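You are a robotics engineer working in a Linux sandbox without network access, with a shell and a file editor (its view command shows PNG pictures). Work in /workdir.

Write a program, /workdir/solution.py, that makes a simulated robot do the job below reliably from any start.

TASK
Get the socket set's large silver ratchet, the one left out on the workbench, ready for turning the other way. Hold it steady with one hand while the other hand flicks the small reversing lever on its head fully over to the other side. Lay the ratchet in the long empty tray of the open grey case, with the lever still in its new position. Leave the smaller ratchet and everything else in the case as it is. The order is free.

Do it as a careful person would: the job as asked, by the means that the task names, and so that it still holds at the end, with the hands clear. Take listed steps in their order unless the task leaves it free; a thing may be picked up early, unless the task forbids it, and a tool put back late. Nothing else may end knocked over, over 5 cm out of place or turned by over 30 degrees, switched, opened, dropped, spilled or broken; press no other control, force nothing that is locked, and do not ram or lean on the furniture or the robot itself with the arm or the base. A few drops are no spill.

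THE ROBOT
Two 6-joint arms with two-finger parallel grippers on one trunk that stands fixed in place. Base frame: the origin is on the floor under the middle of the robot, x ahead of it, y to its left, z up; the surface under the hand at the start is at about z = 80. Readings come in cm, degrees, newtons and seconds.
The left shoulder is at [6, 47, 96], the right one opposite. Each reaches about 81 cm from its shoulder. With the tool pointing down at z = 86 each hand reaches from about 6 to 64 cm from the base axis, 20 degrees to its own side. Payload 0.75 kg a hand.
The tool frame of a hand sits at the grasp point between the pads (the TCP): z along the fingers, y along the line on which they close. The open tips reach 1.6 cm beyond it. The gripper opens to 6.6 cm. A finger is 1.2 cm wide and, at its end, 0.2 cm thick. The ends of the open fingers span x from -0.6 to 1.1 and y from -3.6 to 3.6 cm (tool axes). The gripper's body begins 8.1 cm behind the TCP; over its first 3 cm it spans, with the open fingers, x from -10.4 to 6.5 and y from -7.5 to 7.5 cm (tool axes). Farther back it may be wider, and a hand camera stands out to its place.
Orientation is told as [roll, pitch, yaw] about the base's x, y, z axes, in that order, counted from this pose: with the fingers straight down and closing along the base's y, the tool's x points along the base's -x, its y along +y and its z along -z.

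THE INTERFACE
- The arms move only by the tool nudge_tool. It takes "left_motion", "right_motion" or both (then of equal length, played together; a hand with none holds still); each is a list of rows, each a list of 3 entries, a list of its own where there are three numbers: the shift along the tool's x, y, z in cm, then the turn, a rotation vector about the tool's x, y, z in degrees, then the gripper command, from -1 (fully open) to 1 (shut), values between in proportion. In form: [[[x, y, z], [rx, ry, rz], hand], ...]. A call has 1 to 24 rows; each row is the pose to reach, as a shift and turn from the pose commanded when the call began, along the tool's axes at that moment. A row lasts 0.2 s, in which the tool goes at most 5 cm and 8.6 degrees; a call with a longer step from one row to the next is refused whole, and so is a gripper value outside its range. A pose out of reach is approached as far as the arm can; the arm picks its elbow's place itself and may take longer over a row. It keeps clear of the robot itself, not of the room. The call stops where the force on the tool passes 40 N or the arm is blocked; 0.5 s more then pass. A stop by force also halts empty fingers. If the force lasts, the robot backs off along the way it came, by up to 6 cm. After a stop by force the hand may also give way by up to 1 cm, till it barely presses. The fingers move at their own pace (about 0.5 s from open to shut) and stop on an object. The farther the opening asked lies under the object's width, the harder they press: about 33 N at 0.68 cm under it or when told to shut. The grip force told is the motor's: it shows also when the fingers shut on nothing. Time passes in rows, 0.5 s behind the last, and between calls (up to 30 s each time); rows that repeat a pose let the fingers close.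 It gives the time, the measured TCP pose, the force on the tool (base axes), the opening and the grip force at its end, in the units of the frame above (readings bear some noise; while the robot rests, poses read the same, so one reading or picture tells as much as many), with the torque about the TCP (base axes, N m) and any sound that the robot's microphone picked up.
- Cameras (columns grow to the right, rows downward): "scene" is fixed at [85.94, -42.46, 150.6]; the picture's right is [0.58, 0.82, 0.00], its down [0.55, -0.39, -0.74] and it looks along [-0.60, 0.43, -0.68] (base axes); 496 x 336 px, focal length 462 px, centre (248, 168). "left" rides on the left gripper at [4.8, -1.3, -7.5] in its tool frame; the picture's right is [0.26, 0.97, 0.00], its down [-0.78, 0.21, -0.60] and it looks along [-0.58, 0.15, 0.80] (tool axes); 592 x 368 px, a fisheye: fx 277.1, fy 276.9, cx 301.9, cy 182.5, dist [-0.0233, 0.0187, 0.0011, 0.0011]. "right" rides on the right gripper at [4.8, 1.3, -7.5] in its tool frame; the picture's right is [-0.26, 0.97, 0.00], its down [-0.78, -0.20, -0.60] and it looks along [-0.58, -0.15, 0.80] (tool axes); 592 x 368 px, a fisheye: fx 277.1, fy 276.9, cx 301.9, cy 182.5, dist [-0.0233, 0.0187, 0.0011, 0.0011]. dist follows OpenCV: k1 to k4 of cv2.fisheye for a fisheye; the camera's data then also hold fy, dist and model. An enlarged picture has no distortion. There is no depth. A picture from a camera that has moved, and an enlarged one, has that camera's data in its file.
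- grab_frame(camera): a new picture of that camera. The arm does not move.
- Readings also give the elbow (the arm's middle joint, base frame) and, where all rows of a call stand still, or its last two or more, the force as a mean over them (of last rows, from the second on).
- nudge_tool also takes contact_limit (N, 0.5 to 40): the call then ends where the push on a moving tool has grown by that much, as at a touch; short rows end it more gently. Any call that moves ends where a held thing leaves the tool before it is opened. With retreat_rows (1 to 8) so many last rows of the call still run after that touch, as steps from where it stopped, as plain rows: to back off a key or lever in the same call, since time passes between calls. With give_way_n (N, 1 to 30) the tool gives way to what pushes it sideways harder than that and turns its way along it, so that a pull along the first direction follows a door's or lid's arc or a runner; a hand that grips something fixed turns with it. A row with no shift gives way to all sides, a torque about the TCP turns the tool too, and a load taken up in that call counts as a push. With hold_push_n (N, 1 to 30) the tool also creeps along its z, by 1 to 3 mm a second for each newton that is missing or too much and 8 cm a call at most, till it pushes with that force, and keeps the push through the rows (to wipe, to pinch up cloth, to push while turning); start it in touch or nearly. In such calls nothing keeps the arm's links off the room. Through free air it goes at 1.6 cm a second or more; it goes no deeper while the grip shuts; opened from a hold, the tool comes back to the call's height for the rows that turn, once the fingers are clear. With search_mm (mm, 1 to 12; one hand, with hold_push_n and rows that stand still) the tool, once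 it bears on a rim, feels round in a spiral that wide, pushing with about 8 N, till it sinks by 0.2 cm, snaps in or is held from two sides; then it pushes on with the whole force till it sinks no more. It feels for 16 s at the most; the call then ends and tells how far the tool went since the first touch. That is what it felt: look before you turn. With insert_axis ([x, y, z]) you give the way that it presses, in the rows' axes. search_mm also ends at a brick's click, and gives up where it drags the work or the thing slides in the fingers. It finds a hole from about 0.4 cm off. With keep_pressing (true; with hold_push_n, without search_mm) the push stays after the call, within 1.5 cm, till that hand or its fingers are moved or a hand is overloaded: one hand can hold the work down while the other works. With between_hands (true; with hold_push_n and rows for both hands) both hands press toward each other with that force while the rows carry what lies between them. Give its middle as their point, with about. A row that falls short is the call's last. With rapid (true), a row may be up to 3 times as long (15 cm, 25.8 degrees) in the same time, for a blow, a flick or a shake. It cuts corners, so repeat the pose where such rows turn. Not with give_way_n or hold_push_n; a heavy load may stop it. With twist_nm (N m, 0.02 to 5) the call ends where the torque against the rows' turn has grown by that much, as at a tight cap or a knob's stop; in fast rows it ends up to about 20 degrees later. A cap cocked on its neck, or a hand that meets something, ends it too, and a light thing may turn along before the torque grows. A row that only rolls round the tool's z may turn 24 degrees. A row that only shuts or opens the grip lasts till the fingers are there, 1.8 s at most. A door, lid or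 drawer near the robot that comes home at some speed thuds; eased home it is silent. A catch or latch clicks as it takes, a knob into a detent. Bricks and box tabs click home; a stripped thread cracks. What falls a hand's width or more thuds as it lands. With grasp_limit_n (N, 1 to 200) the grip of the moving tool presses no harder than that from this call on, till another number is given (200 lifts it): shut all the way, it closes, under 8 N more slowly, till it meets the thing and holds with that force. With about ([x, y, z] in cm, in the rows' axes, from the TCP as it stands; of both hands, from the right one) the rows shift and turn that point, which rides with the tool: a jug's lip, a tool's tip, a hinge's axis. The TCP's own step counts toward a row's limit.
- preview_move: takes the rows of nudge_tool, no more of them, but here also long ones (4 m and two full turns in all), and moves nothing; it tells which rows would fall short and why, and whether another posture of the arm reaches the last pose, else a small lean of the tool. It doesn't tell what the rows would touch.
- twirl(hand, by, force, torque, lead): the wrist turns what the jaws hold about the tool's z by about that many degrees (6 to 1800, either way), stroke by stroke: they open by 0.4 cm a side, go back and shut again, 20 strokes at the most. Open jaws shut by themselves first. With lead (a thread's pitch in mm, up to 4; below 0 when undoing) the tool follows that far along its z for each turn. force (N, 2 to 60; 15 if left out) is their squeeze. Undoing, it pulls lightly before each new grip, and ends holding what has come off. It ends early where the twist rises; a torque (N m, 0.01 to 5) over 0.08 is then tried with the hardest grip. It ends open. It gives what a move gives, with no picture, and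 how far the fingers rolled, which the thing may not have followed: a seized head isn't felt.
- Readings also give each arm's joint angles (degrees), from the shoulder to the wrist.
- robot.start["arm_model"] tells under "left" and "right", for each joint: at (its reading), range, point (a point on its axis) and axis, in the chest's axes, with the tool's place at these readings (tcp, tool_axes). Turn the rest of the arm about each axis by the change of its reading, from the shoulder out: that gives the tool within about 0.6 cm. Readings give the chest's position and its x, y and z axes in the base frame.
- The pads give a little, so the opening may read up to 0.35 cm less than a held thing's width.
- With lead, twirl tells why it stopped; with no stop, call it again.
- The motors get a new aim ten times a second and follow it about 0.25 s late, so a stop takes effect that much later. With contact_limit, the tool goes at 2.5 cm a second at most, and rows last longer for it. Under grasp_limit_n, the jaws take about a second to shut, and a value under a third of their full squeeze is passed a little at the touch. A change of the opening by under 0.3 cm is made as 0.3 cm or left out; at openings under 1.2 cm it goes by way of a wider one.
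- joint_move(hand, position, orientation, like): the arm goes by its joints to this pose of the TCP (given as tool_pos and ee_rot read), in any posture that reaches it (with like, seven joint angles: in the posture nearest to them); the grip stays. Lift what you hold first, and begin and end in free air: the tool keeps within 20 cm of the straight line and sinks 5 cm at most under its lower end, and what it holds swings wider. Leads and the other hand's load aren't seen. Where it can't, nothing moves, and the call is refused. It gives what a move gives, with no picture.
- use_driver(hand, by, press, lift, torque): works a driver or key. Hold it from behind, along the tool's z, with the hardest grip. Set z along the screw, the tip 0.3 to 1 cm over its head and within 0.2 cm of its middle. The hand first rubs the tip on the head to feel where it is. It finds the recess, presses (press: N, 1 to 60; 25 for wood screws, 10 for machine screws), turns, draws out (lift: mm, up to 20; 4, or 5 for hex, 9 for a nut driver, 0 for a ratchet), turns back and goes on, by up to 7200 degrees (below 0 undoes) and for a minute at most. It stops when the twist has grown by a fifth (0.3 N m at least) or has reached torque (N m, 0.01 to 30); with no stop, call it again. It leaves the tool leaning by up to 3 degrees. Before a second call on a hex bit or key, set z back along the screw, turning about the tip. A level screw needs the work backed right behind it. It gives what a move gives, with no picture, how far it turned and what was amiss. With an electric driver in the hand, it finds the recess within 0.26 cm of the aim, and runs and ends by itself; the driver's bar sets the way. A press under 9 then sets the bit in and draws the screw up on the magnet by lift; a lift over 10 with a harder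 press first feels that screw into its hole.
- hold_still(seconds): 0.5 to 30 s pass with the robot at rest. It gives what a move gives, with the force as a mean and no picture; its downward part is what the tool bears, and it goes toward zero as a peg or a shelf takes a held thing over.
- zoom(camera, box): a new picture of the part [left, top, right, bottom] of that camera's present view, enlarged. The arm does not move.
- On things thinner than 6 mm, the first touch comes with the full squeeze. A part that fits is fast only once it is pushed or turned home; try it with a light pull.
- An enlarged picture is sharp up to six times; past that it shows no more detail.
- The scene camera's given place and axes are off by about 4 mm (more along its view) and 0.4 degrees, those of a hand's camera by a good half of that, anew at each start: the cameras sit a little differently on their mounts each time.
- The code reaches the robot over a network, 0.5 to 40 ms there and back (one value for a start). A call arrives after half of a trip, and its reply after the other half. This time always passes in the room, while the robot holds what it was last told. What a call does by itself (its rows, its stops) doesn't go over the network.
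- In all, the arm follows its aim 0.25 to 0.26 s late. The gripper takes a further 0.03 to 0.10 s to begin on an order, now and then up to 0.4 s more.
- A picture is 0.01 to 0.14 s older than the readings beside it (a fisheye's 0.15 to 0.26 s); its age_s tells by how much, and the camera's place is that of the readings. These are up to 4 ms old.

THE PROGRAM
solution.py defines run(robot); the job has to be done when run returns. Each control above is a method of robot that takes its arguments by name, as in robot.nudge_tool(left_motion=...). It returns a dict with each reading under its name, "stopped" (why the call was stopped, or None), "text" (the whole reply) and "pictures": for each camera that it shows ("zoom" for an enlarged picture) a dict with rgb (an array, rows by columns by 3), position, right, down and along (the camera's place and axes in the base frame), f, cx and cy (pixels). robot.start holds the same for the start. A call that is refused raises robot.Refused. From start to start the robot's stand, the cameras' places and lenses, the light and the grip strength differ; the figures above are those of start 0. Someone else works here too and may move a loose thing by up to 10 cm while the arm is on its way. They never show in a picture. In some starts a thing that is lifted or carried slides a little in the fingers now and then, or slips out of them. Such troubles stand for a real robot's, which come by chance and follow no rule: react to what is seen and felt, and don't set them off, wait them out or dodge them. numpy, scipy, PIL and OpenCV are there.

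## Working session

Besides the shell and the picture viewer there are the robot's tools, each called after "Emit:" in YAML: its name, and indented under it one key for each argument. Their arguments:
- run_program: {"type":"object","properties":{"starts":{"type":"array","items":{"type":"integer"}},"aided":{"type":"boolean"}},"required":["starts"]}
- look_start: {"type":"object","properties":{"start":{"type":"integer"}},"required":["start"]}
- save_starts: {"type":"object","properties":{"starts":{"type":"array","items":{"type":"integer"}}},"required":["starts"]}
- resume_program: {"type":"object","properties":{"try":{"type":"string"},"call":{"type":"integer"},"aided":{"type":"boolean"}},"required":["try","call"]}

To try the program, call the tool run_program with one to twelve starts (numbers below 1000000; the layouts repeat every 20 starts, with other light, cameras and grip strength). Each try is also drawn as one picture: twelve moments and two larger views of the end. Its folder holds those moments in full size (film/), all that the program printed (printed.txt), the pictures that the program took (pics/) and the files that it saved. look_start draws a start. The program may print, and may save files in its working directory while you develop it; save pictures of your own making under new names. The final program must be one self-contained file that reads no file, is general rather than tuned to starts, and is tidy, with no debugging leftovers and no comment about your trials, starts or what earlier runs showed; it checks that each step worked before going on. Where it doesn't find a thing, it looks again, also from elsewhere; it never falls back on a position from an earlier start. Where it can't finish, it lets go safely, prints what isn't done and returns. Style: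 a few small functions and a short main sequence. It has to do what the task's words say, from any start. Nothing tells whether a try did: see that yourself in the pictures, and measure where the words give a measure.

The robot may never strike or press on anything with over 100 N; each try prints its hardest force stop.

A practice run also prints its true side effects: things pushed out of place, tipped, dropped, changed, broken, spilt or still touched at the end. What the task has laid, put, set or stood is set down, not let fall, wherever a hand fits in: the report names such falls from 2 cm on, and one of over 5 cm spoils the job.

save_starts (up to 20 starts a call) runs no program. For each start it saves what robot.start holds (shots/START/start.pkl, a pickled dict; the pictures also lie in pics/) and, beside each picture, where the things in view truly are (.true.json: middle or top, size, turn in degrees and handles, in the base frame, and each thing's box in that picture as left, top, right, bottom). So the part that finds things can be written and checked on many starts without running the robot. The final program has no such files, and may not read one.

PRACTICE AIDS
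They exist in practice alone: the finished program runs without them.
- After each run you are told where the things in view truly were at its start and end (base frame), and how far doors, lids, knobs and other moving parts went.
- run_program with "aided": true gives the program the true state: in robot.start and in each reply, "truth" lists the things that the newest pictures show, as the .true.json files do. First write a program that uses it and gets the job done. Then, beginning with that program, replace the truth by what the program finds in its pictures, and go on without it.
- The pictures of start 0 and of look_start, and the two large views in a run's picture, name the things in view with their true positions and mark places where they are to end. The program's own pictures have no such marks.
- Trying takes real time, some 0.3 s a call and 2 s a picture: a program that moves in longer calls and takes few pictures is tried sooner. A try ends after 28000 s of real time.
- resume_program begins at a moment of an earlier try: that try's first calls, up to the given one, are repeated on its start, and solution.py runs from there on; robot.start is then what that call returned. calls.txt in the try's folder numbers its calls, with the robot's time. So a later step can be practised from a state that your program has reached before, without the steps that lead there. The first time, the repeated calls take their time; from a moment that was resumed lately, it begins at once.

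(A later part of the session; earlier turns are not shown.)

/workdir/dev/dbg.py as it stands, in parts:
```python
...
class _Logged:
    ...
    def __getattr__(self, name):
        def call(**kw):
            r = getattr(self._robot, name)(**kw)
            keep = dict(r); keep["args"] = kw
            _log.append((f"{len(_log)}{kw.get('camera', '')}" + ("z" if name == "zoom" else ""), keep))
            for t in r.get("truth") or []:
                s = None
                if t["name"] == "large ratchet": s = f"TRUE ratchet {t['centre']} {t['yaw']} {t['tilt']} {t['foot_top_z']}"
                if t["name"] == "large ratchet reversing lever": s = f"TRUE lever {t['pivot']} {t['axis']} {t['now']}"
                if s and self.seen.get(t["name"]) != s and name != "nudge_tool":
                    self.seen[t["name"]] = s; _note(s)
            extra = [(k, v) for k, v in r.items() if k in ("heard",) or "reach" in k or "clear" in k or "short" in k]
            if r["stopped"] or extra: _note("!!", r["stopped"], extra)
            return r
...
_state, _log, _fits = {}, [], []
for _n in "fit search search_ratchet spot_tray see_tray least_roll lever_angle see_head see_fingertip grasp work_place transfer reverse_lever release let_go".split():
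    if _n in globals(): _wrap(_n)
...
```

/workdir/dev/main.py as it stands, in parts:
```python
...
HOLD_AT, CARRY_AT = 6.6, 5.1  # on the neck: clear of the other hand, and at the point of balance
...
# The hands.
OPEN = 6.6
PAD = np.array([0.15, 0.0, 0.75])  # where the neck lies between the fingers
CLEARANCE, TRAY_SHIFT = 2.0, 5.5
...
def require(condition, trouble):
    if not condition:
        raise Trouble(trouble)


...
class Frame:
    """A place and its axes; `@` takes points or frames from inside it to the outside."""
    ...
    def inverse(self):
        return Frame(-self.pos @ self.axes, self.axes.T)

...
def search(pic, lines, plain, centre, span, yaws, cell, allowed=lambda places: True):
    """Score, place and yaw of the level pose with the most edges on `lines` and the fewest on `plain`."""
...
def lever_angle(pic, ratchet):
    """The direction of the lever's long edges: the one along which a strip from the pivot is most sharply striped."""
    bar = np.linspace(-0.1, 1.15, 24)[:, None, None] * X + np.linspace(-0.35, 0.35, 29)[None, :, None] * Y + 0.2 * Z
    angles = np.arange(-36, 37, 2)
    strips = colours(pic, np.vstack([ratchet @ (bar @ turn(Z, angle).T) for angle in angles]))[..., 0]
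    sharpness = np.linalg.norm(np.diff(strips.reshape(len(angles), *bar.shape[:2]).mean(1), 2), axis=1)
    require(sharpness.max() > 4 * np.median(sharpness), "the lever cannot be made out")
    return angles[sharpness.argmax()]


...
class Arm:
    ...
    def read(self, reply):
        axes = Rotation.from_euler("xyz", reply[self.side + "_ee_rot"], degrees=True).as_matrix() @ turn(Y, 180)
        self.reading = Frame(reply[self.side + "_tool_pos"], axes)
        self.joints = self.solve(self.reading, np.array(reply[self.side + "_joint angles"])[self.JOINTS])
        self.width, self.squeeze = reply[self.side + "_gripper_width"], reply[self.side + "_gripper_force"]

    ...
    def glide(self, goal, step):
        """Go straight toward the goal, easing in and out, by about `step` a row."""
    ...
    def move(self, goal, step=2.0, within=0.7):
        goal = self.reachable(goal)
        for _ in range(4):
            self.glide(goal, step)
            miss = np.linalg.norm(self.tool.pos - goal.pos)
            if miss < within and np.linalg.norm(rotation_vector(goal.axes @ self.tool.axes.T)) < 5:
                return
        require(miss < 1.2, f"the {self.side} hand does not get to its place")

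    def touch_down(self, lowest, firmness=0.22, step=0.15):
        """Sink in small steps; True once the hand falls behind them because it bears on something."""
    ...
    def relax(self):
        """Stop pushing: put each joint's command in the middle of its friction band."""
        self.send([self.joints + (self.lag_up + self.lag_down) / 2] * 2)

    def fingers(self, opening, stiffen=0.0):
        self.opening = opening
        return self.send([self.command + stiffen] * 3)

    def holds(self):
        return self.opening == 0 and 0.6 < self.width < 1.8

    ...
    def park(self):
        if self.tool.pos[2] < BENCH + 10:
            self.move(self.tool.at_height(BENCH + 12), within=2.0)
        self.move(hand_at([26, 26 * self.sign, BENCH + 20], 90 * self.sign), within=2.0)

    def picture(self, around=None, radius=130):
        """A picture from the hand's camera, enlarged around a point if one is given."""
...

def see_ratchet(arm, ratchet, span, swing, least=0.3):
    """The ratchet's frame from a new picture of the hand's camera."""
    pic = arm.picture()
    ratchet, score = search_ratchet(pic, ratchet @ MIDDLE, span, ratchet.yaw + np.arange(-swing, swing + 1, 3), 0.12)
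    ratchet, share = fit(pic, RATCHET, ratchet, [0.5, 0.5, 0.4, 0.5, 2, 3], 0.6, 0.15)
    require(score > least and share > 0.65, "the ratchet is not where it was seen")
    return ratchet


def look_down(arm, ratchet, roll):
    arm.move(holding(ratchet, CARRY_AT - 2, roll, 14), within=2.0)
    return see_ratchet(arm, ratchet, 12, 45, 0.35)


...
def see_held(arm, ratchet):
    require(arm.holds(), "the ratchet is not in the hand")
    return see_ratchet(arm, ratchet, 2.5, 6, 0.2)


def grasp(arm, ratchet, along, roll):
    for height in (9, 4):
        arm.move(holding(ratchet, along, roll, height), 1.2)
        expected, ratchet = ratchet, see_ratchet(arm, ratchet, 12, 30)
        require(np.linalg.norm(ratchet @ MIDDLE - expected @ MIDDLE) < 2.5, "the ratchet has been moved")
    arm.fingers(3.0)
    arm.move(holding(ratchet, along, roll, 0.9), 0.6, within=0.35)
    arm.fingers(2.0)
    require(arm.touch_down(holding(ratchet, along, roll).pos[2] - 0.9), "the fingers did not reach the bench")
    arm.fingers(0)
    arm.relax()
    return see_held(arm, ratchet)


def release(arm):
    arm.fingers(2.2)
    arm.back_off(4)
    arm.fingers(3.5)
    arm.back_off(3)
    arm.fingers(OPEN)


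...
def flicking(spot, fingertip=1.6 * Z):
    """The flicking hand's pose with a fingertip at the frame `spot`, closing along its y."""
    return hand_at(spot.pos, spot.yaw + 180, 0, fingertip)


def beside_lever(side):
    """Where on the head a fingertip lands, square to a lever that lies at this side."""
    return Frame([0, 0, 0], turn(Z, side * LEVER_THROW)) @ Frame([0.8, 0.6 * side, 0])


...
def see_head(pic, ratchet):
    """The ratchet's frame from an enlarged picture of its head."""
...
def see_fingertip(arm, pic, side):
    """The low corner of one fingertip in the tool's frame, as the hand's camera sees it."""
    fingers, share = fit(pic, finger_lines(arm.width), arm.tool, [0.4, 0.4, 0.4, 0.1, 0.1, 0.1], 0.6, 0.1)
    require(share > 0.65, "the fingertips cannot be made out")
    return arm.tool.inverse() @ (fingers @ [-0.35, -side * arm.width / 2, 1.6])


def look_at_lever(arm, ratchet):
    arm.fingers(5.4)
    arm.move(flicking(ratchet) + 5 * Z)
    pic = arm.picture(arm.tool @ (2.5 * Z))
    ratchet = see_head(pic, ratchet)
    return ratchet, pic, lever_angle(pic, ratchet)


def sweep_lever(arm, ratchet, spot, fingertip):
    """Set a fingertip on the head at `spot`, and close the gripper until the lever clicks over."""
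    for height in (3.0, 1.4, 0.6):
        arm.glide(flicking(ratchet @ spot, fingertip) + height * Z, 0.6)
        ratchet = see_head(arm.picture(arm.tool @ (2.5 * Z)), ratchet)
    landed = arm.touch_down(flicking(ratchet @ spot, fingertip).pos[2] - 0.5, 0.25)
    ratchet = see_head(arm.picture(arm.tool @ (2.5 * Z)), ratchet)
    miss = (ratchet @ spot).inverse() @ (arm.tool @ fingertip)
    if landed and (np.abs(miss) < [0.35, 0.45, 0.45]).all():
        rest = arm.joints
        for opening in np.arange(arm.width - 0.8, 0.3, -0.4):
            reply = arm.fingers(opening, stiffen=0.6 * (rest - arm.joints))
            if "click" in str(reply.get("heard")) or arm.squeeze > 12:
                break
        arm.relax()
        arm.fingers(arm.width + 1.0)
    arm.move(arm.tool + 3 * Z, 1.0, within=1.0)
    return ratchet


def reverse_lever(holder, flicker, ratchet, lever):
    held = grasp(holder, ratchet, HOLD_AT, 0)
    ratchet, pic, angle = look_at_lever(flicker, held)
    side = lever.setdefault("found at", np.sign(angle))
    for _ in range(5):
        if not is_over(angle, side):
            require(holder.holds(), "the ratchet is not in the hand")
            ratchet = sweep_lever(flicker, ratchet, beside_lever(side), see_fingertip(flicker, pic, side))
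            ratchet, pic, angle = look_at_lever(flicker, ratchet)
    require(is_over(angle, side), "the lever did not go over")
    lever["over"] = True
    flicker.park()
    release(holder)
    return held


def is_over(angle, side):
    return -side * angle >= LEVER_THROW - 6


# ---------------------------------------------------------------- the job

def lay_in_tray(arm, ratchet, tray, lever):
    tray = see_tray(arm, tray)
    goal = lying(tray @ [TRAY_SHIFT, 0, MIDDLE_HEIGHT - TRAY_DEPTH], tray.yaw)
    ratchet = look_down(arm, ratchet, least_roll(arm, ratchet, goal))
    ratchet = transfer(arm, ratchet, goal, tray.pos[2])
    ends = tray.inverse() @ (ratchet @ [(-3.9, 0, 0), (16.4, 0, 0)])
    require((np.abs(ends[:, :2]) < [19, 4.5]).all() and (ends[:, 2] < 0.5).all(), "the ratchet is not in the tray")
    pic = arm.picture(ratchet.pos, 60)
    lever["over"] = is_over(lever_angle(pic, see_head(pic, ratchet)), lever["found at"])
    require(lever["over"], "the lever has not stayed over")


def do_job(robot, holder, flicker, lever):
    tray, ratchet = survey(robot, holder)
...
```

View /workdir/pics/m.png

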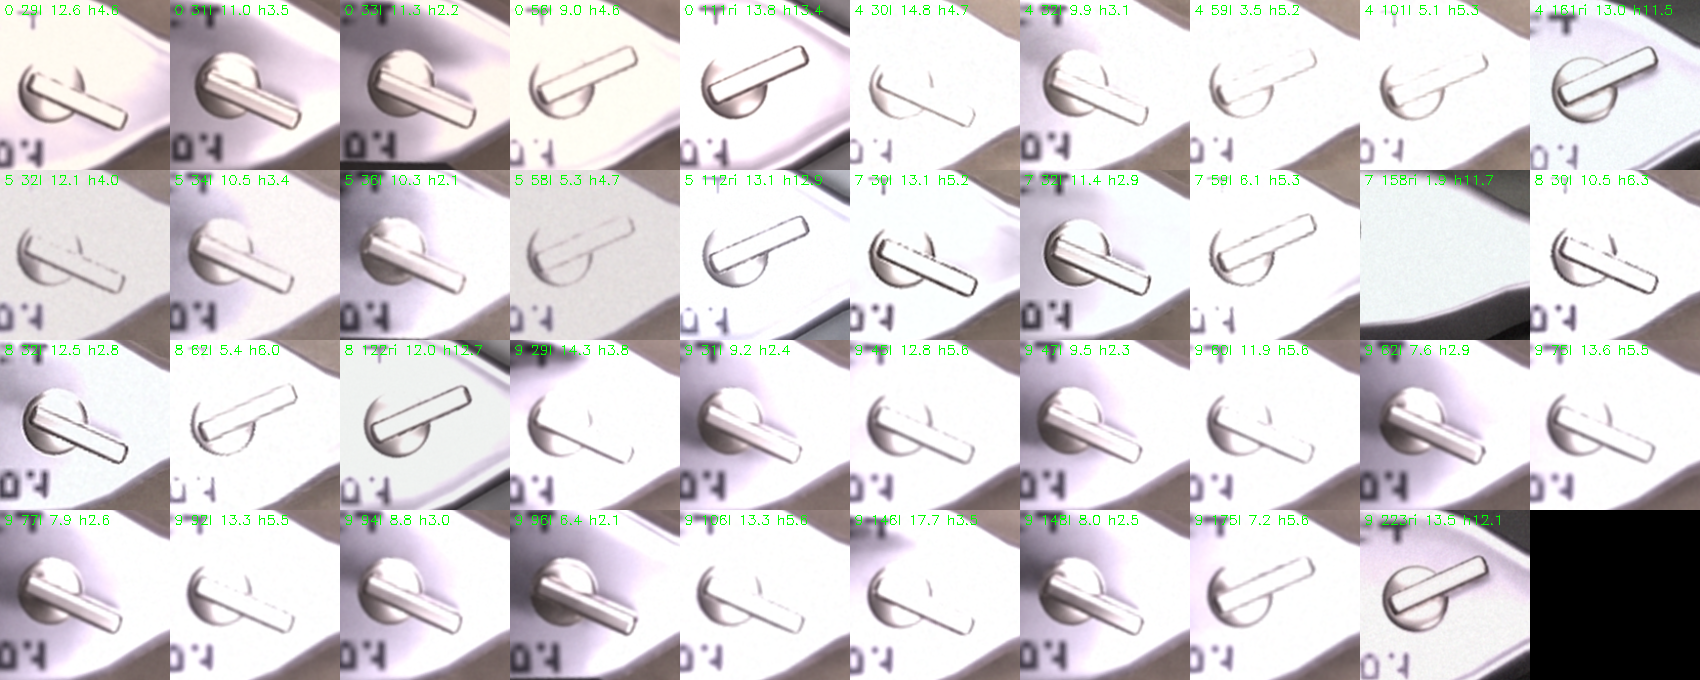

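```bash
cd /workdir/dev; cat > ed.py <<'EOF'
import re
class Ed:
    def __init__(s,f='main.py'): s.f=f; s.s=open(f).read()
    def rep(s,a,b,n=1):
        assert s.s.count(a)>=1,a
        if n==1: assert s.s.count(a)==1,a
        s.s=s.s.replace(a,b)
    def fun(s,name,new):
        m=re.search(r'^def '+name+r'\(.*?(?=^\n\n(?:def |class |# ---)|\Z)',s.s,re.S|re.M)
        assert m,name
        s.s=s.s[:m.start()]+(new.strip('\n')+'\n' if new else '')+s.s[m.end()+(0 if new else 2):]
    def save(s): open(s.f,'w').write(s.s)
EOF
cp main.py main_v3.py; python - <<'EOF'
from ed import Ed
e=Ed()
e.rep("sharpness.max() > 4 * np.median","sharpness.max() > 3 * np.median")
e.rep("Frame([0.8, 0.6 * side, 0])","Frame([0.78, 0.56 * side, 0.2])")
e.fun('look_at_lever','''
def look_at_head(arm, ratchet):
    pic = arm.picture(arm.tool @ (2.5 * Z))
    return see_head(pic, ratchet), pic


def land_fingertip(arm, ratchet, spot, fingertip):
    """Lower a fingertip onto the head at `spot`; gives the ratchet's frame, and whether the tip sits there."""
    for height in (3.0, 1.4, 0.6):
        arm.glide(flicking(ratchet @ spot, fingertip) + height * Z, 0.6)
        ratchet, _ = look_at_head(arm, ratchet)
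    landed = arm.touch_down(flicking(ratchet @ spot, fingertip).pos[2] - 0.7, 0.25)
    ratchet, pic = look_at_head(arm, ratchet)
    tip, eye = (ratchet @ spot).inverse() @ [arm.tool @ fingertip, pic["position"]]
    on_head = tip + (tip - eye) * tip[2] / (eye[2] - tip[2])
    return ratchet, landed and abs(tip[2]) < 0.8 and np.abs(on_head).max() < 0.38
''')
e.fun('sweep_lever','''
def sweep(arm):
    """Close the gripper, with the hand kept in its place, until the lever clicks over."""
    rest = arm.joints
    for opening in np.arange(arm.width - 0.8, 0.3, -0.4):
        reply = arm.fingers(opening, stiffen=0.6 * (rest - arm.joints))
        if "click" in str(reply.get("heard")) or arm.squeeze > 12:
            break
    arm.relax()
    arm.fingers(arm.width + 1.0)
''')
e.fun('reverse_lever','''
def reverse_lever(holder, flicker, ratchet, lever):
    held = grasp(holder, ratchet, HOLD_AT, 0)
    flicker.fingers(SWEEP_FROM)
    flicker.move(flicking(held) + 5 * Z)
    ratchet, pic = look_at_head(flicker, held)
    side = lever.setdefault("found at", np.sign(lever_angle(pic, ratchet)))
    fingertip, sweeps = see_fingertip(flicker, pic, side), 0
    while not is_over(lever_angle(pic, ratchet), side):
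        sweeps += 1
        require(sweeps <= 5, "the lever did not go over")
        require(holder.holds(), "the ratchet is not in the hand")
        ratchet, landed = land_fingertip(flicker, ratchet, beside_lever(side), fingertip)
        if landed:
            sweep(flicker)
        flicker.move(flicker.tool + 3 * Z, 1.0, within=1.0)
        flicker.fingers(SWEEP_FROM)
        ratchet, pic = look_at_head(flicker, ratchet)
    lever["over"] = True
    flicker.park()
    release(holder)
    return held
''')
e.rep("OPEN = 6.6\n","OPEN, SWEEP_FROM = 6.6, 5.4\n")
e.rep("""    arm.fingers(0)
    arm.relax()
""","""    arm.relax()
    arm.fingers(0)
    arm.relax()
""")
e.rep("""            self.glide(goal, step)
            miss =""","""            self.glide(goal, step)
            require(self.opening > 0 or self.holds(), "the ratchet has slipped out of the hand")
            miss =""")
e.rep("""    lever["over"] = is_over(lever_angle(pic, see_head(pic, ratchet)), lever["found at"])
""","""    try:
        lever["over"] = is_over(lever_angle(pic, see_head(pic, ratchet)), lever["found at"])
    except Trouble:
        print("The lever was seen to be over before the carry, but is out of sight as the ratchet lies now.")
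""")
e.rep("def see_ratchet(arm, ratchet, span, swing, least=0.3):","def see_ratchet(arm, ratchet, span, swing, least=0.22):")
e.rep("require(score > least and share > 0.65,","require(score > least and share > 0.55,")
e.rep("return see_ratchet(arm, ratchet, 12, 45, 0.35)","return see_ratchet(arm, ratchet, 12, 45, 0.3)")
e.rep("return see_ratchet(arm, ratchet, 2.5, 6, 0.2)","return see_ratchet(arm, ratchet, 2.5, 6, 0.15)")
e.save()
d=Ed('dbg.py')
d.rep("grasp work_place","land_fingertip grasp work_place")
d.rep('''if t["name"] == "large ratchet reversing lever"''','''if t["name"] == "socket set case": s = f"TRUE case {t['centre']} {t['yaw']}"
                if t["name"] == "large ratchet reversing lever"''')
d.save()
EOF
cat main.py dbg.py > ../solution.py
```

```text
(no output)
```

Emit:
run_program:
  starts: [3,7,10,11,12,13,14,21,26,22]
  aided: true

```text
start 3: the program ran to its end; ended at 154 s after 120 calls; force stops 0; side effects: none; picture: runs/014_start3/film.png
truly, at the start (base frame, cm): large ratchet middle [34.5, -9.4, 81.3], turned -80.0 degrees; large ratchet reversing lever middle [33.3, -3.5, 82.5], turned to -24.0 degrees (shut -24.0, open 24.0); case parts tray top [56.9, -5.0, 80.8], turned -90.0 degrees; large ratchet release button middle [33.0, -1.2, 82.6], slid to -0.0 (shut 0.0, open 0.2); quarter drive socket middle [51.4, 17.0, 82.6], turned 98.0 degrees; quarter drive socket middle [52.8, 17.0, 82.6], turned -9.0 degrees; quarter drive socket middle [54.2, 17.0, 82.6], turned 36.0 degrees; quarter drive socket middle [55.7, 17.0, 82.6], turned -105.0 degrees; quarter drive socket middle [57.4, 17.0, 82.6], turned 90.0 degrees; flange nut middle [56.0, 23.2, 82.3], turned -90.0 degrees; wide stud washer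 middle [56.0, 23.2, 81.9], turned -90.0 degrees; quarter drive socket middle [59.1, 17.0, 82.6], turned 88.0 degrees; quarter drive socket middle [61.0, 17.0, 82.6], turned 89.0 degrees; quarter drive socket middle [62.9, 17.0, 82.6], turned -42.0 degrees; quarter drive socket middle [51.4, -26.8, 82.6], turned -21.0 degrees; small ratchet middle [65.2, 5.2, 83.0], turned -90.0 degrees
truly, at the end (base frame, cm): large ratchet middle [56.9, -10.6, 82.1], turned -89.0 degrees; large ratchet reversing lever middle [56.9, -4.5, 83.3], turned to 24.0 degrees (shut -24.0, open 24.0); case parts tray top [56.9, -5.0, 80.8], turned -90.0 degrees; quarter drive socket middle [51.4, -26.8, 82.6], turned -21.0 degrees; quarter drive socket middle [51.4, 17.0, 82.6], turned 98.0 degrees; quarter drive socket middle [52.9, -26.8, 82.6], turned -173.0 degrees; quarter drive socket middle [52.8, 17.0, 82.6], turned -9.0 degrees; quarter drive socket middle [54.4, -26.8, 82.6], turned 159.0 degrees; quarter drive socket middle [54.2, 17.0, 82.6], turned 36.0 degrees; quarter drive socket middle [55.9, -26.8, 82.6], turned -12.0 degrees; flange nut middle [56.0, 23.2, 82.3], turned -90.0 degrees; wide stud washer middle [56.0, 23.2, 81.9], turned -90.0 degrees; quarter drive socket middle [55.7, 17.0, 82.6], turned -105.0 degrees; quarter drive socket middle [57.5, -26.8, 82.6], turned 81.0 degrees; quarter drive socket middle [57.4, 17.0, 82.6], turned 90.0 degrees; quarter drive socket middle [59.2, -26.8, 82.6], turned 153.0 degrees
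truly, parts that move: large ratchet reversing lever turns from -24 (shut) to 24 (open) degrees: -24 at the start, -24 to 24 on the way, 24 at the end; large ratchet release button slides from 0 (shut) to 2 (open) mm: -0 at the start, -0 to -0 on the way, -0 at the end; small ratchet reversing lever turns from -24 (shut) to 24 (open) degrees: -24 at the start, -24 to -24 on the way, -24 at the end
Done: the lever is reversed and the ratchet lies in the tray.

start 7: the program ran to its end; ended at 255 s after 208 calls; force stops 0; side effects: none; picture: runs/014_start7/film.png
truly, at the start (base frame, cm): large ratchet middle [39.5, -4.4, 81.3], turned -80.0 degrees; large ratchet reversing lever middle [38.3, 1.5, 82.5], turned to -24.0 degrees (shut -24.0, open 24.0); case parts tray top [61.9, 0.0, 80.8], turned -90.0 degrees; large ratchet release button middle [38.0, 3.8, 82.6], slid to -0.0 (shut 0.0, open 0.2); quarter drive socket middle [56.4, -21.8, 82.6], turned -21.0 degrees; quarter drive socket middle [57.9, -21.8, 82.6], turned -173.0 degrees; quarter drive socket middle [56.4, 22.0, 82.6], turned 98.0 degrees; quarter drive socket middle [57.8, 22.0, 82.6], turned -9.0 degrees; quarter drive socket middle [59.4, -21.8, 82.6], turned 159.0 degrees; quarter drive socket middle [59.2, 22.0, 82.6], turned 36.0 degrees; quarter drive socket middle [60.9, -21.8, 82.6], turned -12.0 degrees; quarter drive socket middle [60.7, 22.0, 82.6], turned -105.0 degrees; quarter drive socket middle [62.5, -21.8, 82.6], turned 81.0 degrees; quarter drive socket middle [62.4, 22.0, 82.6], turned 90.0 degrees; quarter drive socket middle [64.2, -21.8, 82.6], turned 153.0 degrees; flange nut middle [61.0, 28.2, 82.3], turned -90.0 degrees
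truly, at the end (base frame, cm): large ratchet middle [62.0, -5.2, 81.7], turned -91.0 degrees; large ratchet reversing lever middle [61.7, 0.9, 81.1], turned to 23.4 degrees (shut -24.0, open 24.0); case parts tray top [61.9, 0.0, 80.8], turned -90.0 degrees; quarter drive socket middle [56.4, 22.0, 82.6], turned 98.0 degrees; quarter drive socket middle [56.4, -21.8, 82.6], turned -21.0 degrees; quarter drive socket middle [57.8, 22.0, 82.6], turned -9.0 degrees; quarter drive socket middle [57.9, -21.8, 82.6], turned -173.0 degrees; quarter drive socket middle [59.2, 22.0, 82.6], turned 36.0 degrees; quarter drive socket middle [59.4, -21.8, 82.6], turned 159.0 degrees; quarter drive socket middle [60.7, 22.0, 82.6], turned -105.0 degrees; flange nut middle [61.0, 28.2, 82.3], turned -90.0 degrees; quarter drive socket middle [60.9, -21.8, 82.6], turned -12.0 degrees; quarter drive socket middle [62.4, 22.0, 82.6], turned 90.0 degrees; quarter drive socket middle [62.5, -21.8, 82.6], turned 81.0 degrees; quarter drive socket middle [64.1, 22.0, 82.6], turned 88.0 degrees; quarter drive socket middle [64.2, -21.8, 82.6], turned 153.0 degrees
truly, parts that move: large ratchet reversing lever turns from -24 (shut) to 24 (open) degrees: -24 at the start, -24 to 24 on the way, 23.4 at the end; large ratchet release button slides from 0 (shut) to 2 (open) mm: -0 at the start, -0 to -0 on the way, -0 at the end; large ratchet square drive turns from 0 (shut) to 360 (open) degrees: 2.9 at the start, 2.9 to 4.7 on the way, 4.7 at the end
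A step failed: the ratchet has slipped out of the hand
A step failed: the ratchet has slipped out of the hand
The lever was seen to be over before the carry, but is out of sight as the ratchet lies now.
Done: the lever is reversed and the ratchet lies in the tray.

start 10: the program ran to its end; ended at 235 s after 197 calls; force stops 0; side effects: none; picture: runs/014_start10/film.png
truly, at the start (base frame, cm): large ratchet middle [39.5, -4.4, 81.3], turned -80.0 degrees; large ratchet reversing lever middle [38.3, 1.5, 82.5], turned to -24.0 degrees (shut -24.0, open 24.0); case parts tray top [61.9, 0.0, 80.8], turned -90.0 degrees; large ratchet release button middle [38.0, 3.9, 82.6], slid to -0.0 (shut 0.0, open 0.2); quarter drive socket middle [56.4, -21.8, 82.6], turned -21.0 degrees; quarter drive socket middle [57.9, -21.8, 82.6], turned -173.0 degrees; quarter drive socket middle [59.4, -21.8, 82.6], turned 159.0 degrees; quarter drive socket middle [60.9, -21.8, 82.6], turned -12.0 degrees; quarter drive socket middle [62.5, -21.8, 82.6], turned 81.0 degrees; quarter drive socket middle [64.2, -21.8, 82.6], turned 153.0 degrees; quarter drive socket middle [56.4, 22.0, 82.6], turned 98.0 degrees; quarter drive socket middle [66.0, -21.8, 82.6], turned 87.0 degrees; quarter drive socket middle [57.8, 22.0, 82.6], turned -9.0 degrees; quarter drive socket middle [67.9, -21.8, 82.6], turned -115.0 degrees; quarter drive socket middle [59.2, 22.0, 82.6], turned 36.0 degrees; quarter drive socket middle [60.7, 22.0, 82.6], turned -105.0 degrees
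truly, at the end (base frame, cm): large ratchet middle [61.8, -5.8, 82.1], turned -89.0 degrees; large ratchet reversing lever middle [61.8, 0.3, 83.3], turned to 24.0 degrees (shut -24.0, open 24.0); case parts tray top [61.9, 0.0, 80.8], turned -90.0 degrees; quarter drive socket middle [56.4, 22.0, 82.6], turned 98.0 degrees; quarter drive socket middle [56.4, -21.8, 82.6], turned -21.0 degrees; bench parts drawer middle [41.7, 22.2, 67.6], slid to 0.0 (shut 0.0, open 33.0); quarter drive socket middle [57.8, 22.0, 82.6], turned -9.0 degrees; quarter drive socket middle [57.9, -21.8, 82.6], turned -173.0 degrees; quarter drive socket middle [59.2, 22.0, 82.6], turned 36.0 degrees; quarter drive socket middle [59.4, -21.8, 82.6], turned 159.0 degrees; quarter drive socket middle [60.7, 22.0, 82.6], turned -105.0 degrees; quarter drive socket middle [60.9, -21.8, 82.6], turned -12.0 degrees; bench tool drawer middle [41.7, -42.3, 67.6], slid to 0.0 (shut 0.0, open 33.0); quarter drive socket middle [62.3, 22.0, 82.6], turned 90.0 degrees; quarter drive socket middle [62.5, -21.8, 82.6], turned 81.0 degrees; quarter drive socket middle [64.1, 22.0, 82.6], turned 88.0 degrees
truly, parts that move: large ratchet reversing lever turns from -24 (shut) to 24 (open) degrees: -24 at the start, -24 to 24 on the way, 24 at the end; large ratchet release button slides from 0 (shut) to 2 (open) mm: -0 at the start, -0 to -0 on the way, -0 at the end; bench parts drawer slides from 0 (shut) to 330 (open) mm: 0 at the start, 0 to 0 on the way, 0 at the end; bench tool drawer slides from 0 (shut) to 330 (open) mm: 0 at the start, 0 to 0 on the way, 0 at the end; small ratchet reversing lever turns from -24 (shut) to 24 (open) degrees: -24 at the start, -24 to -24 on the way, -24 at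 the end
Done: the lever is reversed and the ratchet lies in the tray.

start 11: the program ran to its end; ended at 184 s after 145 calls; force stops 0; side effects: none; picture: runs/014_start11/film.png
truly, at the start (base frame, cm): large ratchet middle [34.5, -9.4, 81.3], turned -80.0 degrees; large ratchet reversing lever middle [33.3, -3.5, 82.5], turned to -24.0 degrees (shut -24.0, open 24.0); case parts tray top [56.9, -5.0, 80.8], turned -90.0 degrees; large ratchet release button middle [33.0, -1.2, 82.6], slid to -0.0 (shut 0.0, open 0.2); quarter drive socket middle [51.4, 17.0, 82.6], turned 98.0 degrees; quarter drive socket middle [52.8, 17.0, 82.6], turned -9.0 degrees; quarter drive socket middle [54.2, 17.0, 82.6], turned 36.0 degrees; quarter drive socket middle [55.7, 17.0, 82.6], turned -105.0 degrees; quarter drive socket middle [57.4, 17.0, 82.6], turned 90.0 degrees; quarter drive socket middle [59.1, 17.0, 82.6], turned 88.0 degrees; flange nut middle [56.0, 23.2, 82.3], turned -90.0 degrees; wide stud washer middle [56.0, 23.2, 81.9], turned -90.0 degrees; quarter drive socket middle [61.0, 17.0, 82.6], turned 89.0 degrees; quarter drive socket middle [51.4, -26.8, 82.6], turned -21.0 degrees; quarter drive socket middle [52.9, -26.8, 82.6], turned -173.0 degrees; quarter drive socket middle [62.9, 17.0, 82.6], turned -42.0 degrees
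truly, at the end (base frame, cm): large ratchet middle [57.2, -10.6, 82.0], turned -89.0 degrees; large ratchet reversing lever middle [56.6, -4.6, 82.8], turned to 23.9 degrees (shut -24.0, open 24.0); case parts tray top [56.9, -5.0, 80.8], turned -90.0 degrees; quarter drive socket middle [51.4, -26.8, 82.6], turned -21.0 degrees; quarter drive socket middle [51.4, 17.0, 82.6], turned 98.0 degrees; quarter drive socket middle [52.9, -26.8, 82.6], turned -173.0 degrees; quarter drive socket middle [52.8, 17.0, 82.6], turned -9.0 degrees; quarter drive socket middle [54.4, -26.8, 82.6], turned 159.0 degrees; quarter drive socket middle [54.2, 17.0, 82.6], turned 36.0 degrees; flange nut middle [56.0, 23.2, 82.3], turned -90.0 degrees; wide stud washer middle [56.0, 23.2, 81.9], turned -90.0 degrees; quarter drive socket middle [55.9, -26.8, 82.6], turned -12.0 degrees; quarter drive socket middle [55.7, 17.0, 82.6], turned -105.0 degrees; quarter drive socket middle [57.5, -26.8, 82.6], turned 81.0 degrees; quarter drive socket middle [57.4, 17.0, 82.6], turned 90.0 degrees; quarter drive socket middle [59.2, -26.8, 82.6], turned 153.0 degrees
truly, parts that move: large ratchet reversing lever turns from -24 (shut) to 24 (open) degrees: -24 at the start, -24 to 24 on the way, 23.9 at the end; large ratchet release button slides from 0 (shut) to 2 (open) mm: -0 at the start, -0 to -0 on the way, -0 at the end; large ratchet square drive turns from 0 (shut) to 360 (open) degrees: 3.3 at the start, 3.1 to 3.3 on the way, 3.1 at the end; small ratchet reversing lever turns from -24 (shut) to 24 (open) degrees: -24 at the start, -24 to -24 on the way, -24 at the end
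A step failed: the ratchet has slipped out of the hand
The lever was seen to be over before the carry, but is out of sight as the ratchet lies now.
Done: the lever is reversed and the ratchet lies in the tray.

start 12: the program ran to its end; ended at 168 s after 132 calls; force stops 0; side effects: none; picture: runs/014_start12/film.png
truly, at the start (base frame, cm): large ratchet middle [39.5, -9.4, 81.3], turned -80.0 degrees; large ratchet reversing lever middle [38.3, -3.5, 82.5], turned to -24.0 degrees (shut -24.0, open 24.0); case parts tray top [61.9, -5.0, 80.8], turned -90.0 degrees; large ratchet release button middle [38.0, -1.2, 82.6], slid to -0.0 (shut 0.0, open 0.2); quarter drive socket middle [56.4, -26.8, 82.6], turned -21.0 degrees; quarter drive socket middle [56.4, 17.0, 82.6], turned 98.0 degrees; quarter drive socket middle [57.9, -26.8, 82.6], turned -173.0 degrees; quarter drive socket middle [57.8, 17.0, 82.6], turned -9.0 degrees; quarter drive socket middle [59.4, -26.8, 82.6], turned 159.0 degrees; quarter drive socket middle [59.2, 17.0, 82.6], turned 36.0 degrees; quarter drive socket middle [60.9, -26.8, 82.6], turned -12.0 degrees; quarter drive socket middle [60.7, 17.0, 82.6], turned -105.0 degrees; quarter drive socket middle [62.5, -26.8, 82.6], turned 81.0 degrees; quarter drive socket middle [62.4, 17.0, 82.6], turned 90.0 degrees; quarter drive socket middle [64.2, -26.8, 82.6], turned 153.0 degrees; quarter drive socket middle [64.1, 17.0, 82.6], turned 88.0 degrees
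truly, at the end (base frame, cm): large ratchet middle [62.1, -10.5, 82.1], turned -90.0 degrees; large ratchet reversing lever middle [62.2, -4.4, 83.3], turned to 24.0 degrees (shut -24.0, open 24.0); case parts tray top [61.9, -5.0, 80.8], turned -90.0 degrees; quarter drive socket middle [56.4, -26.8, 82.6], turned -21.0 degrees; quarter drive socket middle [56.4, 17.0, 82.6], turned 98.0 degrees; quarter drive socket middle [57.9, -26.8, 82.6], turned -173.0 degrees; quarter drive socket middle [57.8, 17.0, 82.6], turned -9.0 degrees; quarter drive socket middle [59.4, -26.8, 82.6], turned 159.0 degrees; quarter drive socket middle [59.2, 17.0, 82.6], turned 36.0 degrees; quarter drive socket middle [60.9, -26.8, 82.6], turned -12.0 degrees; flange nut middle [61.0, 23.2, 82.3], turned -90.0 degrees; quarter drive socket middle [60.7, 17.0, 82.6], turned -105.0 degrees; quarter drive socket middle [62.5, -26.8, 82.6], turned 81.0 degrees; quarter drive socket middle [62.4, 17.0, 82.6], turned 90.0 degrees; quarter drive socket middle [64.2, -26.8, 82.6], turned 153.0 degrees; quarter drive socket middle [64.1, 17.0, 82.6], turned 88.0 degrees
truly, parts that move: large ratchet reversing lever turns from -24 (shut) to 24 (open) degrees: -24 at the start, -24 to 24 on the way, 24 at the end; large ratchet release button slides from 0 (shut) to 2 (open) mm: -0 at the start, -0 to -0 on the way, -0 at the end
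Done: the lever is reversed and the ratchet lies in the tray.

start 13: the program ran to its end; ended at 215 s after 185 calls; force stops 0; side effects: none; picture: runs/014_start13/film.png
truly, at the start (base frame, cm): large ratchet middle [34.5, -9.4, 81.3], turned -80.0 degrees; large ratchet reversing lever middle [33.3, -3.5, 82.5], turned to -24.0 degrees (shut -24.0, open 24.0); case parts tray top [56.9, -5.0, 80.8], turned -90.0 degrees; large ratchet release button middle [33.0, -1.1, 82.6], slid to -0.0 (shut 0.0, open 0.2); quarter drive socket middle [51.4, 17.0, 82.6], turned 98.0 degrees; quarter drive socket middle [52.8, 17.0, 82.6], turned -9.0 degrees; quarter drive socket middle [54.2, 17.0, 82.6], turned 36.0 degrees; quarter drive socket middle [51.4, -26.8, 82.6], turned -21.0 degrees; quarter drive socket middle [55.7, 17.0, 82.6], turned -105.0 degrees; quarter drive socket middle [52.9, -26.8, 82.6], turned -173.0 degrees; quarter drive socket middle [57.3, 17.0, 82.6], turned 90.0 degrees; quarter drive socket middle [54.4, -26.8, 82.6], turned 159.0 degrees; flange nut middle [56.0, 23.2, 82.3], turned -90.0 degrees; wide stud washer middle [56.0, 23.2, 81.9], turned -90.0 degrees; quarter drive socket middle [55.9, -26.8, 82.6], turned -12.0 degrees; quarter drive socket middle [59.1, 17.0, 82.6], turned 88.0 degrees
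truly, at the end (base frame, cm): large ratchet middle [56.7, -10.4, 82.1], turned -89.0 degrees; large ratchet reversing lever middle [56.7, -4.4, 83.3], turned to 24.0 degrees (shut -24.0, open 24.0); case parts tray top [56.9, -5.0, 80.8], turned -90.0 degrees; quarter drive socket middle [51.4, -26.8, 82.6], turned -21.0 degrees; quarter drive socket middle [52.9, -26.8, 82.6], turned -173.0 degrees; quarter drive socket middle [51.4, 17.0, 82.6], turned 98.0 degrees; quarter drive socket middle [54.4, -26.8, 82.6], turned 159.0 degrees; quarter drive socket middle [52.8, 17.0, 82.6], turned -9.0 degrees; quarter drive socket middle [54.2, 17.0, 82.6], turned 36.0 degrees; quarter drive socket middle [55.9, -26.8, 82.6], turned -12.0 degrees; flange nut middle [56.0, 23.2, 82.3], turned -90.0 degrees; wide stud washer middle [56.0, 23.2, 81.9], turned -90.0 degrees; quarter drive socket middle [55.7, 17.0, 82.6], turned -105.0 degrees; quarter drive socket middle [57.5, -26.8, 82.6], turned 81.0 degrees; quarter drive socket middle [57.3, 17.0, 82.6], turned 90.0 degrees; quarter drive socket middle [59.2, -26.8, 82.6], turned 153.0 degrees
truly, parts that move: large ratchet reversing lever turns from -24 (shut) to 24 (open) degrees: -24 at the start, -24 to 24 on the way, 24 at the end; large ratchet release button slides from 0 (shut) to 2 (open) mm: -0 at the start, -0 to -0 on the way, -0 at the end; small ratchet reversing lever turns from -24 (shut) to 24 (open) degrees: -24 at the start, -24 to -24 on the way, -24 at the end
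Done: the lever is reversed and the ratchet lies in the tray.

start 14: the program ran to its end; ended at 218 s after 185 calls; force stops 0; side effects: none; picture: runs/014_start14/film.png
truly, at the start (base frame, cm): large ratchet middle [39.5, -9.4, 81.3], turned -80.0 degrees; large ratchet reversing lever middle [38.3, -3.5, 82.5], turned to -24.0 degrees (shut -24.0, open 24.0); case parts tray top [61.9, -5.0, 80.8], turned -90.0 degrees; large ratchet release button middle [38.0, -1.2, 82.6], slid to -0.0 (shut 0.0, open 0.2); quarter drive socket middle [56.4, 17.0, 82.6], turned 98.0 degrees; quarter drive socket middle [57.8, 17.0, 82.6], turned -9.0 degrees; quarter drive socket middle [59.2, 17.0, 82.6], turned 36.0 degrees; quarter drive socket middle [56.4, -26.8, 82.6], turned -21.0 degrees; quarter drive socket middle [60.7, 17.0, 82.6], turned -105.0 degrees; quarter drive socket middle [57.9, -26.8, 82.6], turned -173.0 degrees; quarter drive socket middle [62.4, 17.0, 82.6], turned 90.0 degrees; quarter drive socket middle [59.4, -26.8, 82.6], turned 159.0 degrees; flange nut middle [61.0, 23.2, 82.3], turned -90.0 degrees; quarter drive socket middle [60.9, -26.8, 82.6], turned -12.0 degrees; quarter drive socket middle [64.1, 17.0, 82.6], turned 88.0 degrees; quarter drive socket middle [62.5, -26.8, 82.6], turned 81.0 degrees
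truly, at the end (base frame, cm): large ratchet middle [62.2, -10.7, 82.1], turned -90.0 degrees; large ratchet reversing lever middle [62.3, -4.7, 83.3], turned to 24.0 degrees (shut -24.0, open 24.0); case parts tray top [61.9, -5.0, 80.8], turned -90.0 degrees; quarter drive socket middle [56.4, -26.8, 82.6], turned -21.0 degrees; quarter drive socket middle [56.4, 17.0, 82.6], turned 98.0 degrees; quarter drive socket middle [57.9, -26.8, 82.6], turned -173.0 degrees; quarter drive socket middle [57.8, 17.0, 82.6], turned -9.0 degrees; quarter drive socket middle [59.4, -26.8, 82.6], turned 159.0 degrees; quarter drive socket middle [59.2, 17.0, 82.6], turned 36.0 degrees; quarter drive socket middle [60.9, -26.8, 82.6], turned -12.0 degrees; flange nut middle [61.0, 23.2, 82.3], turned -90.0 degrees; quarter drive socket middle [60.7, 17.0, 82.6], turned -105.0 degrees; quarter drive socket middle [62.5, -26.8, 82.6], turned 81.0 degrees; quarter drive socket middle [62.4, 17.0, 82.6], turned 90.0 degrees; quarter drive socket middle [64.2, -26.8, 82.6], turned 153.0 degrees; quarter drive socket middle [64.1, 17.0, 82.6], turned 88.0 degrees
truly, parts that move: large ratchet reversing lever turns from -24 (shut) to 24 (open) degrees: -24 at the start, -24 to 24 on the way, 24 at the end; large ratchet release button slides from 0 (shut) to 2 (open) mm: -0 at the start, -0 to -0 on the way, -0 at the end
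Done: the lever is reversed and the ratchet lies in the tray.

start 21: the program ran to its end; ended at 205 s after 166 calls; force stops 0; side effects: none; picture: runs/014_start21/film.png
truly, at the start (base frame, cm): large ratchet middle [44.5, -19.4, 81.3], turned -80.0 degrees; large ratchet reversing lever middle [43.3, -13.5, 82.5], turned to -24.0 degrees (shut -24.0, open 24.0); case parts tray top [66.9, -15.0, 80.8], turned -90.0 degrees; large ratchet release button middle [43.0, -11.2, 82.6], slid to -0.0 (shut 0.0, open 0.2); quarter drive socket middle [61.4, 7.0, 82.6], turned 98.0 degrees; quarter drive socket middle [62.8, 7.0, 82.6], turned -9.0 degrees; quarter drive socket middle [64.2, 7.0, 82.6], turned 36.0 degrees; bench parts drawer middle [46.7, 7.2, 67.6], slid to 0.0 (shut 0.0, open 33.0); quarter drive socket middle [65.7, 7.0, 82.6], turned -105.0 degrees; quarter drive socket middle [67.4, 7.0, 82.6], turned 90.0 degrees; flange nut middle [66.0, 13.2, 82.3], turned -90.0 degrees; quarter drive socket middle [69.1, 7.0, 82.6], turned 88.0 degrees; quarter drive socket middle [71.0, 7.0, 82.6], turned 89.0 degrees; quarter drive socket middle [61.4, -36.8, 82.6], turned -21.0 degrees; quarter drive socket middle [62.9, -36.8, 82.6], turned -173.0 degrees; quarter drive socket middle [72.9, 7.0, 82.6], turned -42.0 degrees
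truly, at the end (base frame, cm): large ratchet middle [66.9, -20.7, 82.1], turned -89.0 degrees; large ratchet reversing lever middle [66.9, -14.7, 83.3], turned to 24.0 degrees (shut -24.0, open 24.0); case parts tray top [66.9, -15.0, 80.8], turned -90.0 degrees; quarter drive socket middle [61.4, -36.8, 82.6], turned -21.0 degrees; quarter drive socket middle [62.9, -36.8, 82.6], turned -173.0 degrees; bench parts drawer middle [46.7, 7.2, 67.6], slid to 0.0 (shut 0.0, open 33.0); quarter drive socket middle [64.4, -36.8, 82.6], turned 159.0 degrees; quarter drive socket middle [61.4, 7.0, 82.6], turned 98.0 degrees
truly, parts that move: large ratchet reversing lever turns from -24 (shut) to 24 (open) degrees: -24 at the start, -24 to 24 on the way, 24 at the end; large ratchet release button slides from 0 (shut) to 2 (open) mm: -0 at the start, -0 to -0 on the way, -0 at the end; bench parts drawer slides from 0 (shut) to 330 (open) mm: 0 at the start, 0 to 0 on the way, 0 at the end; small ratchet release button slides from 0 (shut) to 2 (open) mm: -0 at the start, -0 to -0 on the way, -0 at the end; small ratchet reversing lever turns from -24 (shut) to 24 (open) degrees: -24 at the start, -24 to -24 on the way, -24 at the end
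Done: the lever is reversed and the ratchet lies in the tray.

start 26: the program ran to its end; ended at 288 s after 256 calls; force stops 0; side effects: none; picture: runs/014_start26/film.png
truly, at the start (base frame, cm): large ratchet middle [44.5, -19.4, 81.3], turned -80.0 degrees; large ratchet reversing lever middle [43.3, -13.5, 82.5], turned to -24.0 degrees (shut -24.0, open 24.0); case parts tray top [66.9, -15.0, 80.8], turned -90.0 degrees; large ratchet release button middle [43.0, -11.1, 82.6], slid to -0.0 (shut 0.0, open 0.2); quarter drive socket middle [61.4, -36.8, 82.6], turned -21.0 degrees; quarter drive socket middle [62.9, -36.8, 82.6], turned -173.0 degrees; quarter drive socket middle [64.4, -36.8, 82.6], turned 159.0 degrees; quarter drive socket middle [61.4, 7.0, 82.6], turned 98.0 degrees; quarter drive socket middle [65.9, -36.8, 82.6], turned -12.0 degrees; quarter drive socket middle [62.8, 7.0, 82.6], turned -9.0 degrees; bench parts drawer middle [46.7, 7.2, 67.6], slid to 0.0 (shut 0.0, open 33.0); quarter drive socket middle [67.5, -36.8, 82.6], turned 81.0 degrees; quarter drive socket middle [64.2, 7.0, 82.6], turned 36.0 degrees; quarter drive socket middle [69.2, -36.8, 82.6], turned 153.0 degrees; quarter drive socket middle [65.7, 7.0, 82.6], turned -105.0 degrees; quarter drive socket middle [71.0, -36.8, 82.6], turned 87.0 degrees
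truly, at the end (base frame, cm): large ratchet middle [67.6, -20.8, 82.0], turned -90.0 degrees; large ratchet reversing lever middle [68.2, -14.7, 82.7], turned to 24.0 degrees (shut -24.0, open 24.0); case parts tray top [66.9, -15.0, 80.8], turned -90.0 degrees; bench parts drawer middle [46.7, 7.2, 67.6], slid to 0.0 (shut 0.0, open 33.0); quarter drive socket middle [61.4, 7.0, 82.6], turned 98.0 degrees
truly, parts that move: large ratchet reversing lever turns from -24 (shut) to 24 (open) degrees: -24 at the start, -24 to 24 on the way, 24 at the end; large ratchet release button slides from 0 (shut) to 2 (open) mm: -0 at the start, -0 to -0 on the way, -0 at the end; bench parts drawer slides from 0 (shut) to 330 (open) mm: 0 at the start, 0 to 0 on the way, 0 at the end; small ratchet reversing lever turns from -24 (shut) to 24 (open) degrees: -24 at the start, -24 to -24 on the way, -24 at the end; large ratchet square drive turns from 0 (shut) to 360 (open) degrees: -0.1 at the start, -0.1 to -0.1 on the way, -0.1 at the end
The lever was seen to be over before the carry, but is out of sight as the ratchet lies now.
Done: the lever is reversed and the ratchet lies in the tray.

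start 22: the program ran to its end; ended at 177 s after 137 calls; force stops 0; side effects: none; picture: runs/014_start22/film.png
truly, at the start (base frame, cm): large ratchet middle [39.5, -4.4, 81.3], turned -80.0 degrees; large ratchet reversing lever middle [38.3, 1.5, 82.5], turned to -24.0 degrees (shut -24.0, open 24.0); case parts tray top [61.9, 0.0, 80.8], turned -90.0 degrees; large ratchet release button middle [38.0, 3.8, 82.6], slid to -0.0 (shut 0.0, open 0.2); quarter drive socket middle [56.4, -21.8, 82.6], turned -21.0 degrees; quarter drive socket middle [57.9, -21.8, 82.6], turned -173.0 degrees; quarter drive socket middle [59.4, -21.8, 82.6], turned 159.0 degrees; quarter drive socket middle [60.9, -21.8, 82.6], turned -12.0 degrees; quarter drive socket middle [62.5, -21.8, 82.6], turned 81.0 degrees; quarter drive socket middle [56.4, 22.0, 82.6], turned 98.0 degrees; quarter drive socket middle [64.2, -21.8, 82.6], turned 153.0 degrees; quarter drive socket middle [57.8, 22.0, 82.6], turned -9.0 degrees; quarter drive socket middle [59.2, 22.0, 82.6], turned 36.0 degrees; quarter drive socket middle [66.0, -21.8, 82.6], turned 87.0 degrees; quarter drive socket middle [60.7, 22.0, 82.6], turned -105.0 degrees; quarter drive socket middle [67.9, -21.8, 82.6], turned -115.0 degrees
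truly, at the end (base frame, cm): large ratchet middle [61.8, -5.3, 82.1], turned -89.0 degrees; large ratchet reversing lever middle [61.8, 0.7, 83.3], turned to 24.0 degrees (shut -24.0, open 24.0); case parts tray top [61.9, 0.0, 80.8], turned -90.0 degrees; quarter drive socket middle [56.4, -21.8, 82.6], turned -21.0 degrees; quarter drive socket middle [56.4, 22.0, 82.6], turned 98.0 degrees; quarter drive socket middle [57.9, -21.8, 82.6], turned -173.0 degrees; quarter drive socket middle [57.8, 22.0, 82.6], turned -9.0 degrees; quarter drive socket middle [59.4, -21.8, 82.6], turned 159.0 degrees; quarter drive socket middle [59.2, 22.0, 82.6], turned 36.0 degrees; quarter drive socket middle [60.9, -21.8, 82.6], turned -12.0 degrees; quarter drive socket middle [60.7, 22.0, 82.6], turned -105.0 degrees; flange nut middle [61.0, 28.2, 82.3], turned -90.0 degrees; quarter drive socket middle [62.5, -21.8, 82.6], turned 81.0 degrees; quarter drive socket middle [62.4, 22.0, 82.6], turned 90.0 degrees; quarter drive socket middle [64.2, -21.8, 82.6], turned 153.0 degrees; quarter drive socket middle [64.1, 22.0, 82.6], turned 88.0 degrees
truly, parts that move: large ratchet reversing lever turns from -24 (shut) to 24 (open) degrees: -24 at the start, -24 to 24 on the way, 24 at the end; large ratchet release button slides from 0 (shut) to 2 (open) mm: -0 at the start, -0 to -0 on the way, -0 at the end
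Done: the lever is reversed and the ratchet lies in the tray.
```

```bash
cd /workdir/runs; for s in 3 7 10 11 12 13 14 21 26 22; do echo "== $s"; grep "land_fingertip\|touch left\|click\|TROUBLE\|!! stop" 014_start$s/notes.txt | sed 's/<.*>//' | cut -c1-110 | tr '\n' ';' | sed 's/  */ /g'; echo; grep -A1 "touch left" 014_start$s/notes.txt >/dev/null; grep -B1 "land_fingertip" 014_start$s/notes.txt | grep "tip at" | sed 's/.*tip at//' | tr '\n' ' '; echo; done
```

```text
== 3
 45 touch left True [35.92 -3.56 83.38] lowest 82.76; 46 land_fingertip True ; 55 !! None [('heard', 'click')];
 [-0.11  0.17 -0.12] 
== 7
 43 touch left True [40.15 0.98 83.5 ] lowest 83.05; 44 land_fingertip True ; 54 !! None [('heard', 'click')]; 91 !! stopped in row 7 (right hand): the held thing left the tool; the commanded pose is now the measured one; 91 transfer TROUBLE the ratchet has slipped out of the hand;135 !! stopped in row 6 (right hand): the held thing left the tool; the commanded pose is now the measured one;135 transfer TROUBLE the ratchet has slipped out of the hand;205 lever_angle TROUBLE the lever cannot be made out;
 [-0.1   0.08 -0.17] 
== 10
 42 touch left True [40.02 0.99 83.79] lowest 83.16; 43 land_fingertip True ; 71 touch left True [40.28 1.01 83.77] lowest 83.11; 72 land_fingertip True ;100 touch left True [40.46 0.92 83.82] lowest 83.16;101 land_fingertip True ;130 touch left True [40.29 0.81 83.85] lowest 83.13;131 land_fingertip True ;142 !! None [('heard', 'click')];143 !! stopped in row 2 (left hand): the held thing left the tool; the commanded pose is now the measured one ;
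 [ 0.01 -0.02 -0.06]  [-0.14 -0.01 -0.09]  [-0.07  0.18 -0.09]  [ 0.05 -0.04 -0.03] 
== 11
 42 touch left True [35.36 -4.15 84.04] lowest 83.25; 43 land_fingertip True ; 50 !! None [('heard', 'click')]; 84 !! stopped in row 6 (right hand): the held thing left the tool; the commanded pose is now the measured one; 84 transfer TROUBLE the ratchet has slipped out of the hand;142 lever_angle TROUBLE the lever cannot be made out;
 [0.01 0.08 0.  ] 
== 12
 41 touch left True [40.3 -3.81 83.64] lowest 82.85; 42 land_fingertip True ; 53 !! None [('heard', 'click')]; 68 touch left True [40.64 -3.87 83.8 ] lowest 82.87; 69 land_fingertip True ; 72 !! None [('heard', 'click')];
 [0.03 0.06 0.02]  [-0.07  0.14  0.21] 
== 13
 45 touch left True [35.26 -3.86 83.58] lowest 82.97; 46 land_fingertip True ; 76 touch left True [35.62 -4.1 83.59] lowest 83.05; 77 land_fingertip True ;105 touch left True [35.35 -4.14 83.57] lowest 82.99;106 land_fingertip True ;117 !! None [('heard', 'click')];
 [-0.02  0.03 -0.19]  [ 0.03  0.25 -0.17]  [ 0.11  0.01 -0.22] 
== 14
 47 touch left True [40.45 -3.61 83.63] lowest 83.07; 48 land_fingertip True ; 75 touch left True [40.49 -3.92 83.6 ] lowest 82.93; 76 land_fingertip True ;106 touch left True [40.57 -3.95 83.68] lowest 83.04;107 land_fingertip True ;117 !! None [('heard', 'click')];
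 [-0.11  0.01 -0.16]  [ 0.17 -0.09 -0.12]  [ 0.16 -0.01 -0.12] 
== 21
 92 touch left True [45.38 -2.53 84.33] lowest 83.74; 93 land_fingertip True ;102 !! None [('heard', 'click')];
 [ 0.12  0.02 -0.02] 
== 26
102 touch left True [45.86 -1.34 82.26] lowest 81.49;103 land_fingertip True ;129 touch left True [46.58 -1.54 82.35] lowest 81.57;130 land_fingertip True ;155 touch left True [46.43 -1.53 82.51] lowest 81.71;156 land_fingertip True ;184 touch left True [46.46 -1.97 82.45] lowest 81.63;185 land_fingertip True ;192 !! None [('heard', 'click')];253 lever_angle TROUBLE the lever cannot be made out;
 [-0.14  0.06 -0.03]  [-0.26  0.23  0.03]  [-0.27  0.13  0.07]  [ 0.05  0.05 -0.3 ] 
== 22
 41 touch left True [39.91 1.19 83.4 ] lowest 82.72; 42 land_fingertip True ; 72 touch left True [40.32 0.93 83.41] lowest 82.62; 73 land_fingertip True ; 78 !! None [('heard', 'click')];
 [-0.03 -0.07 -0.06]  [ 0.13  0.11 -0.05] 
```

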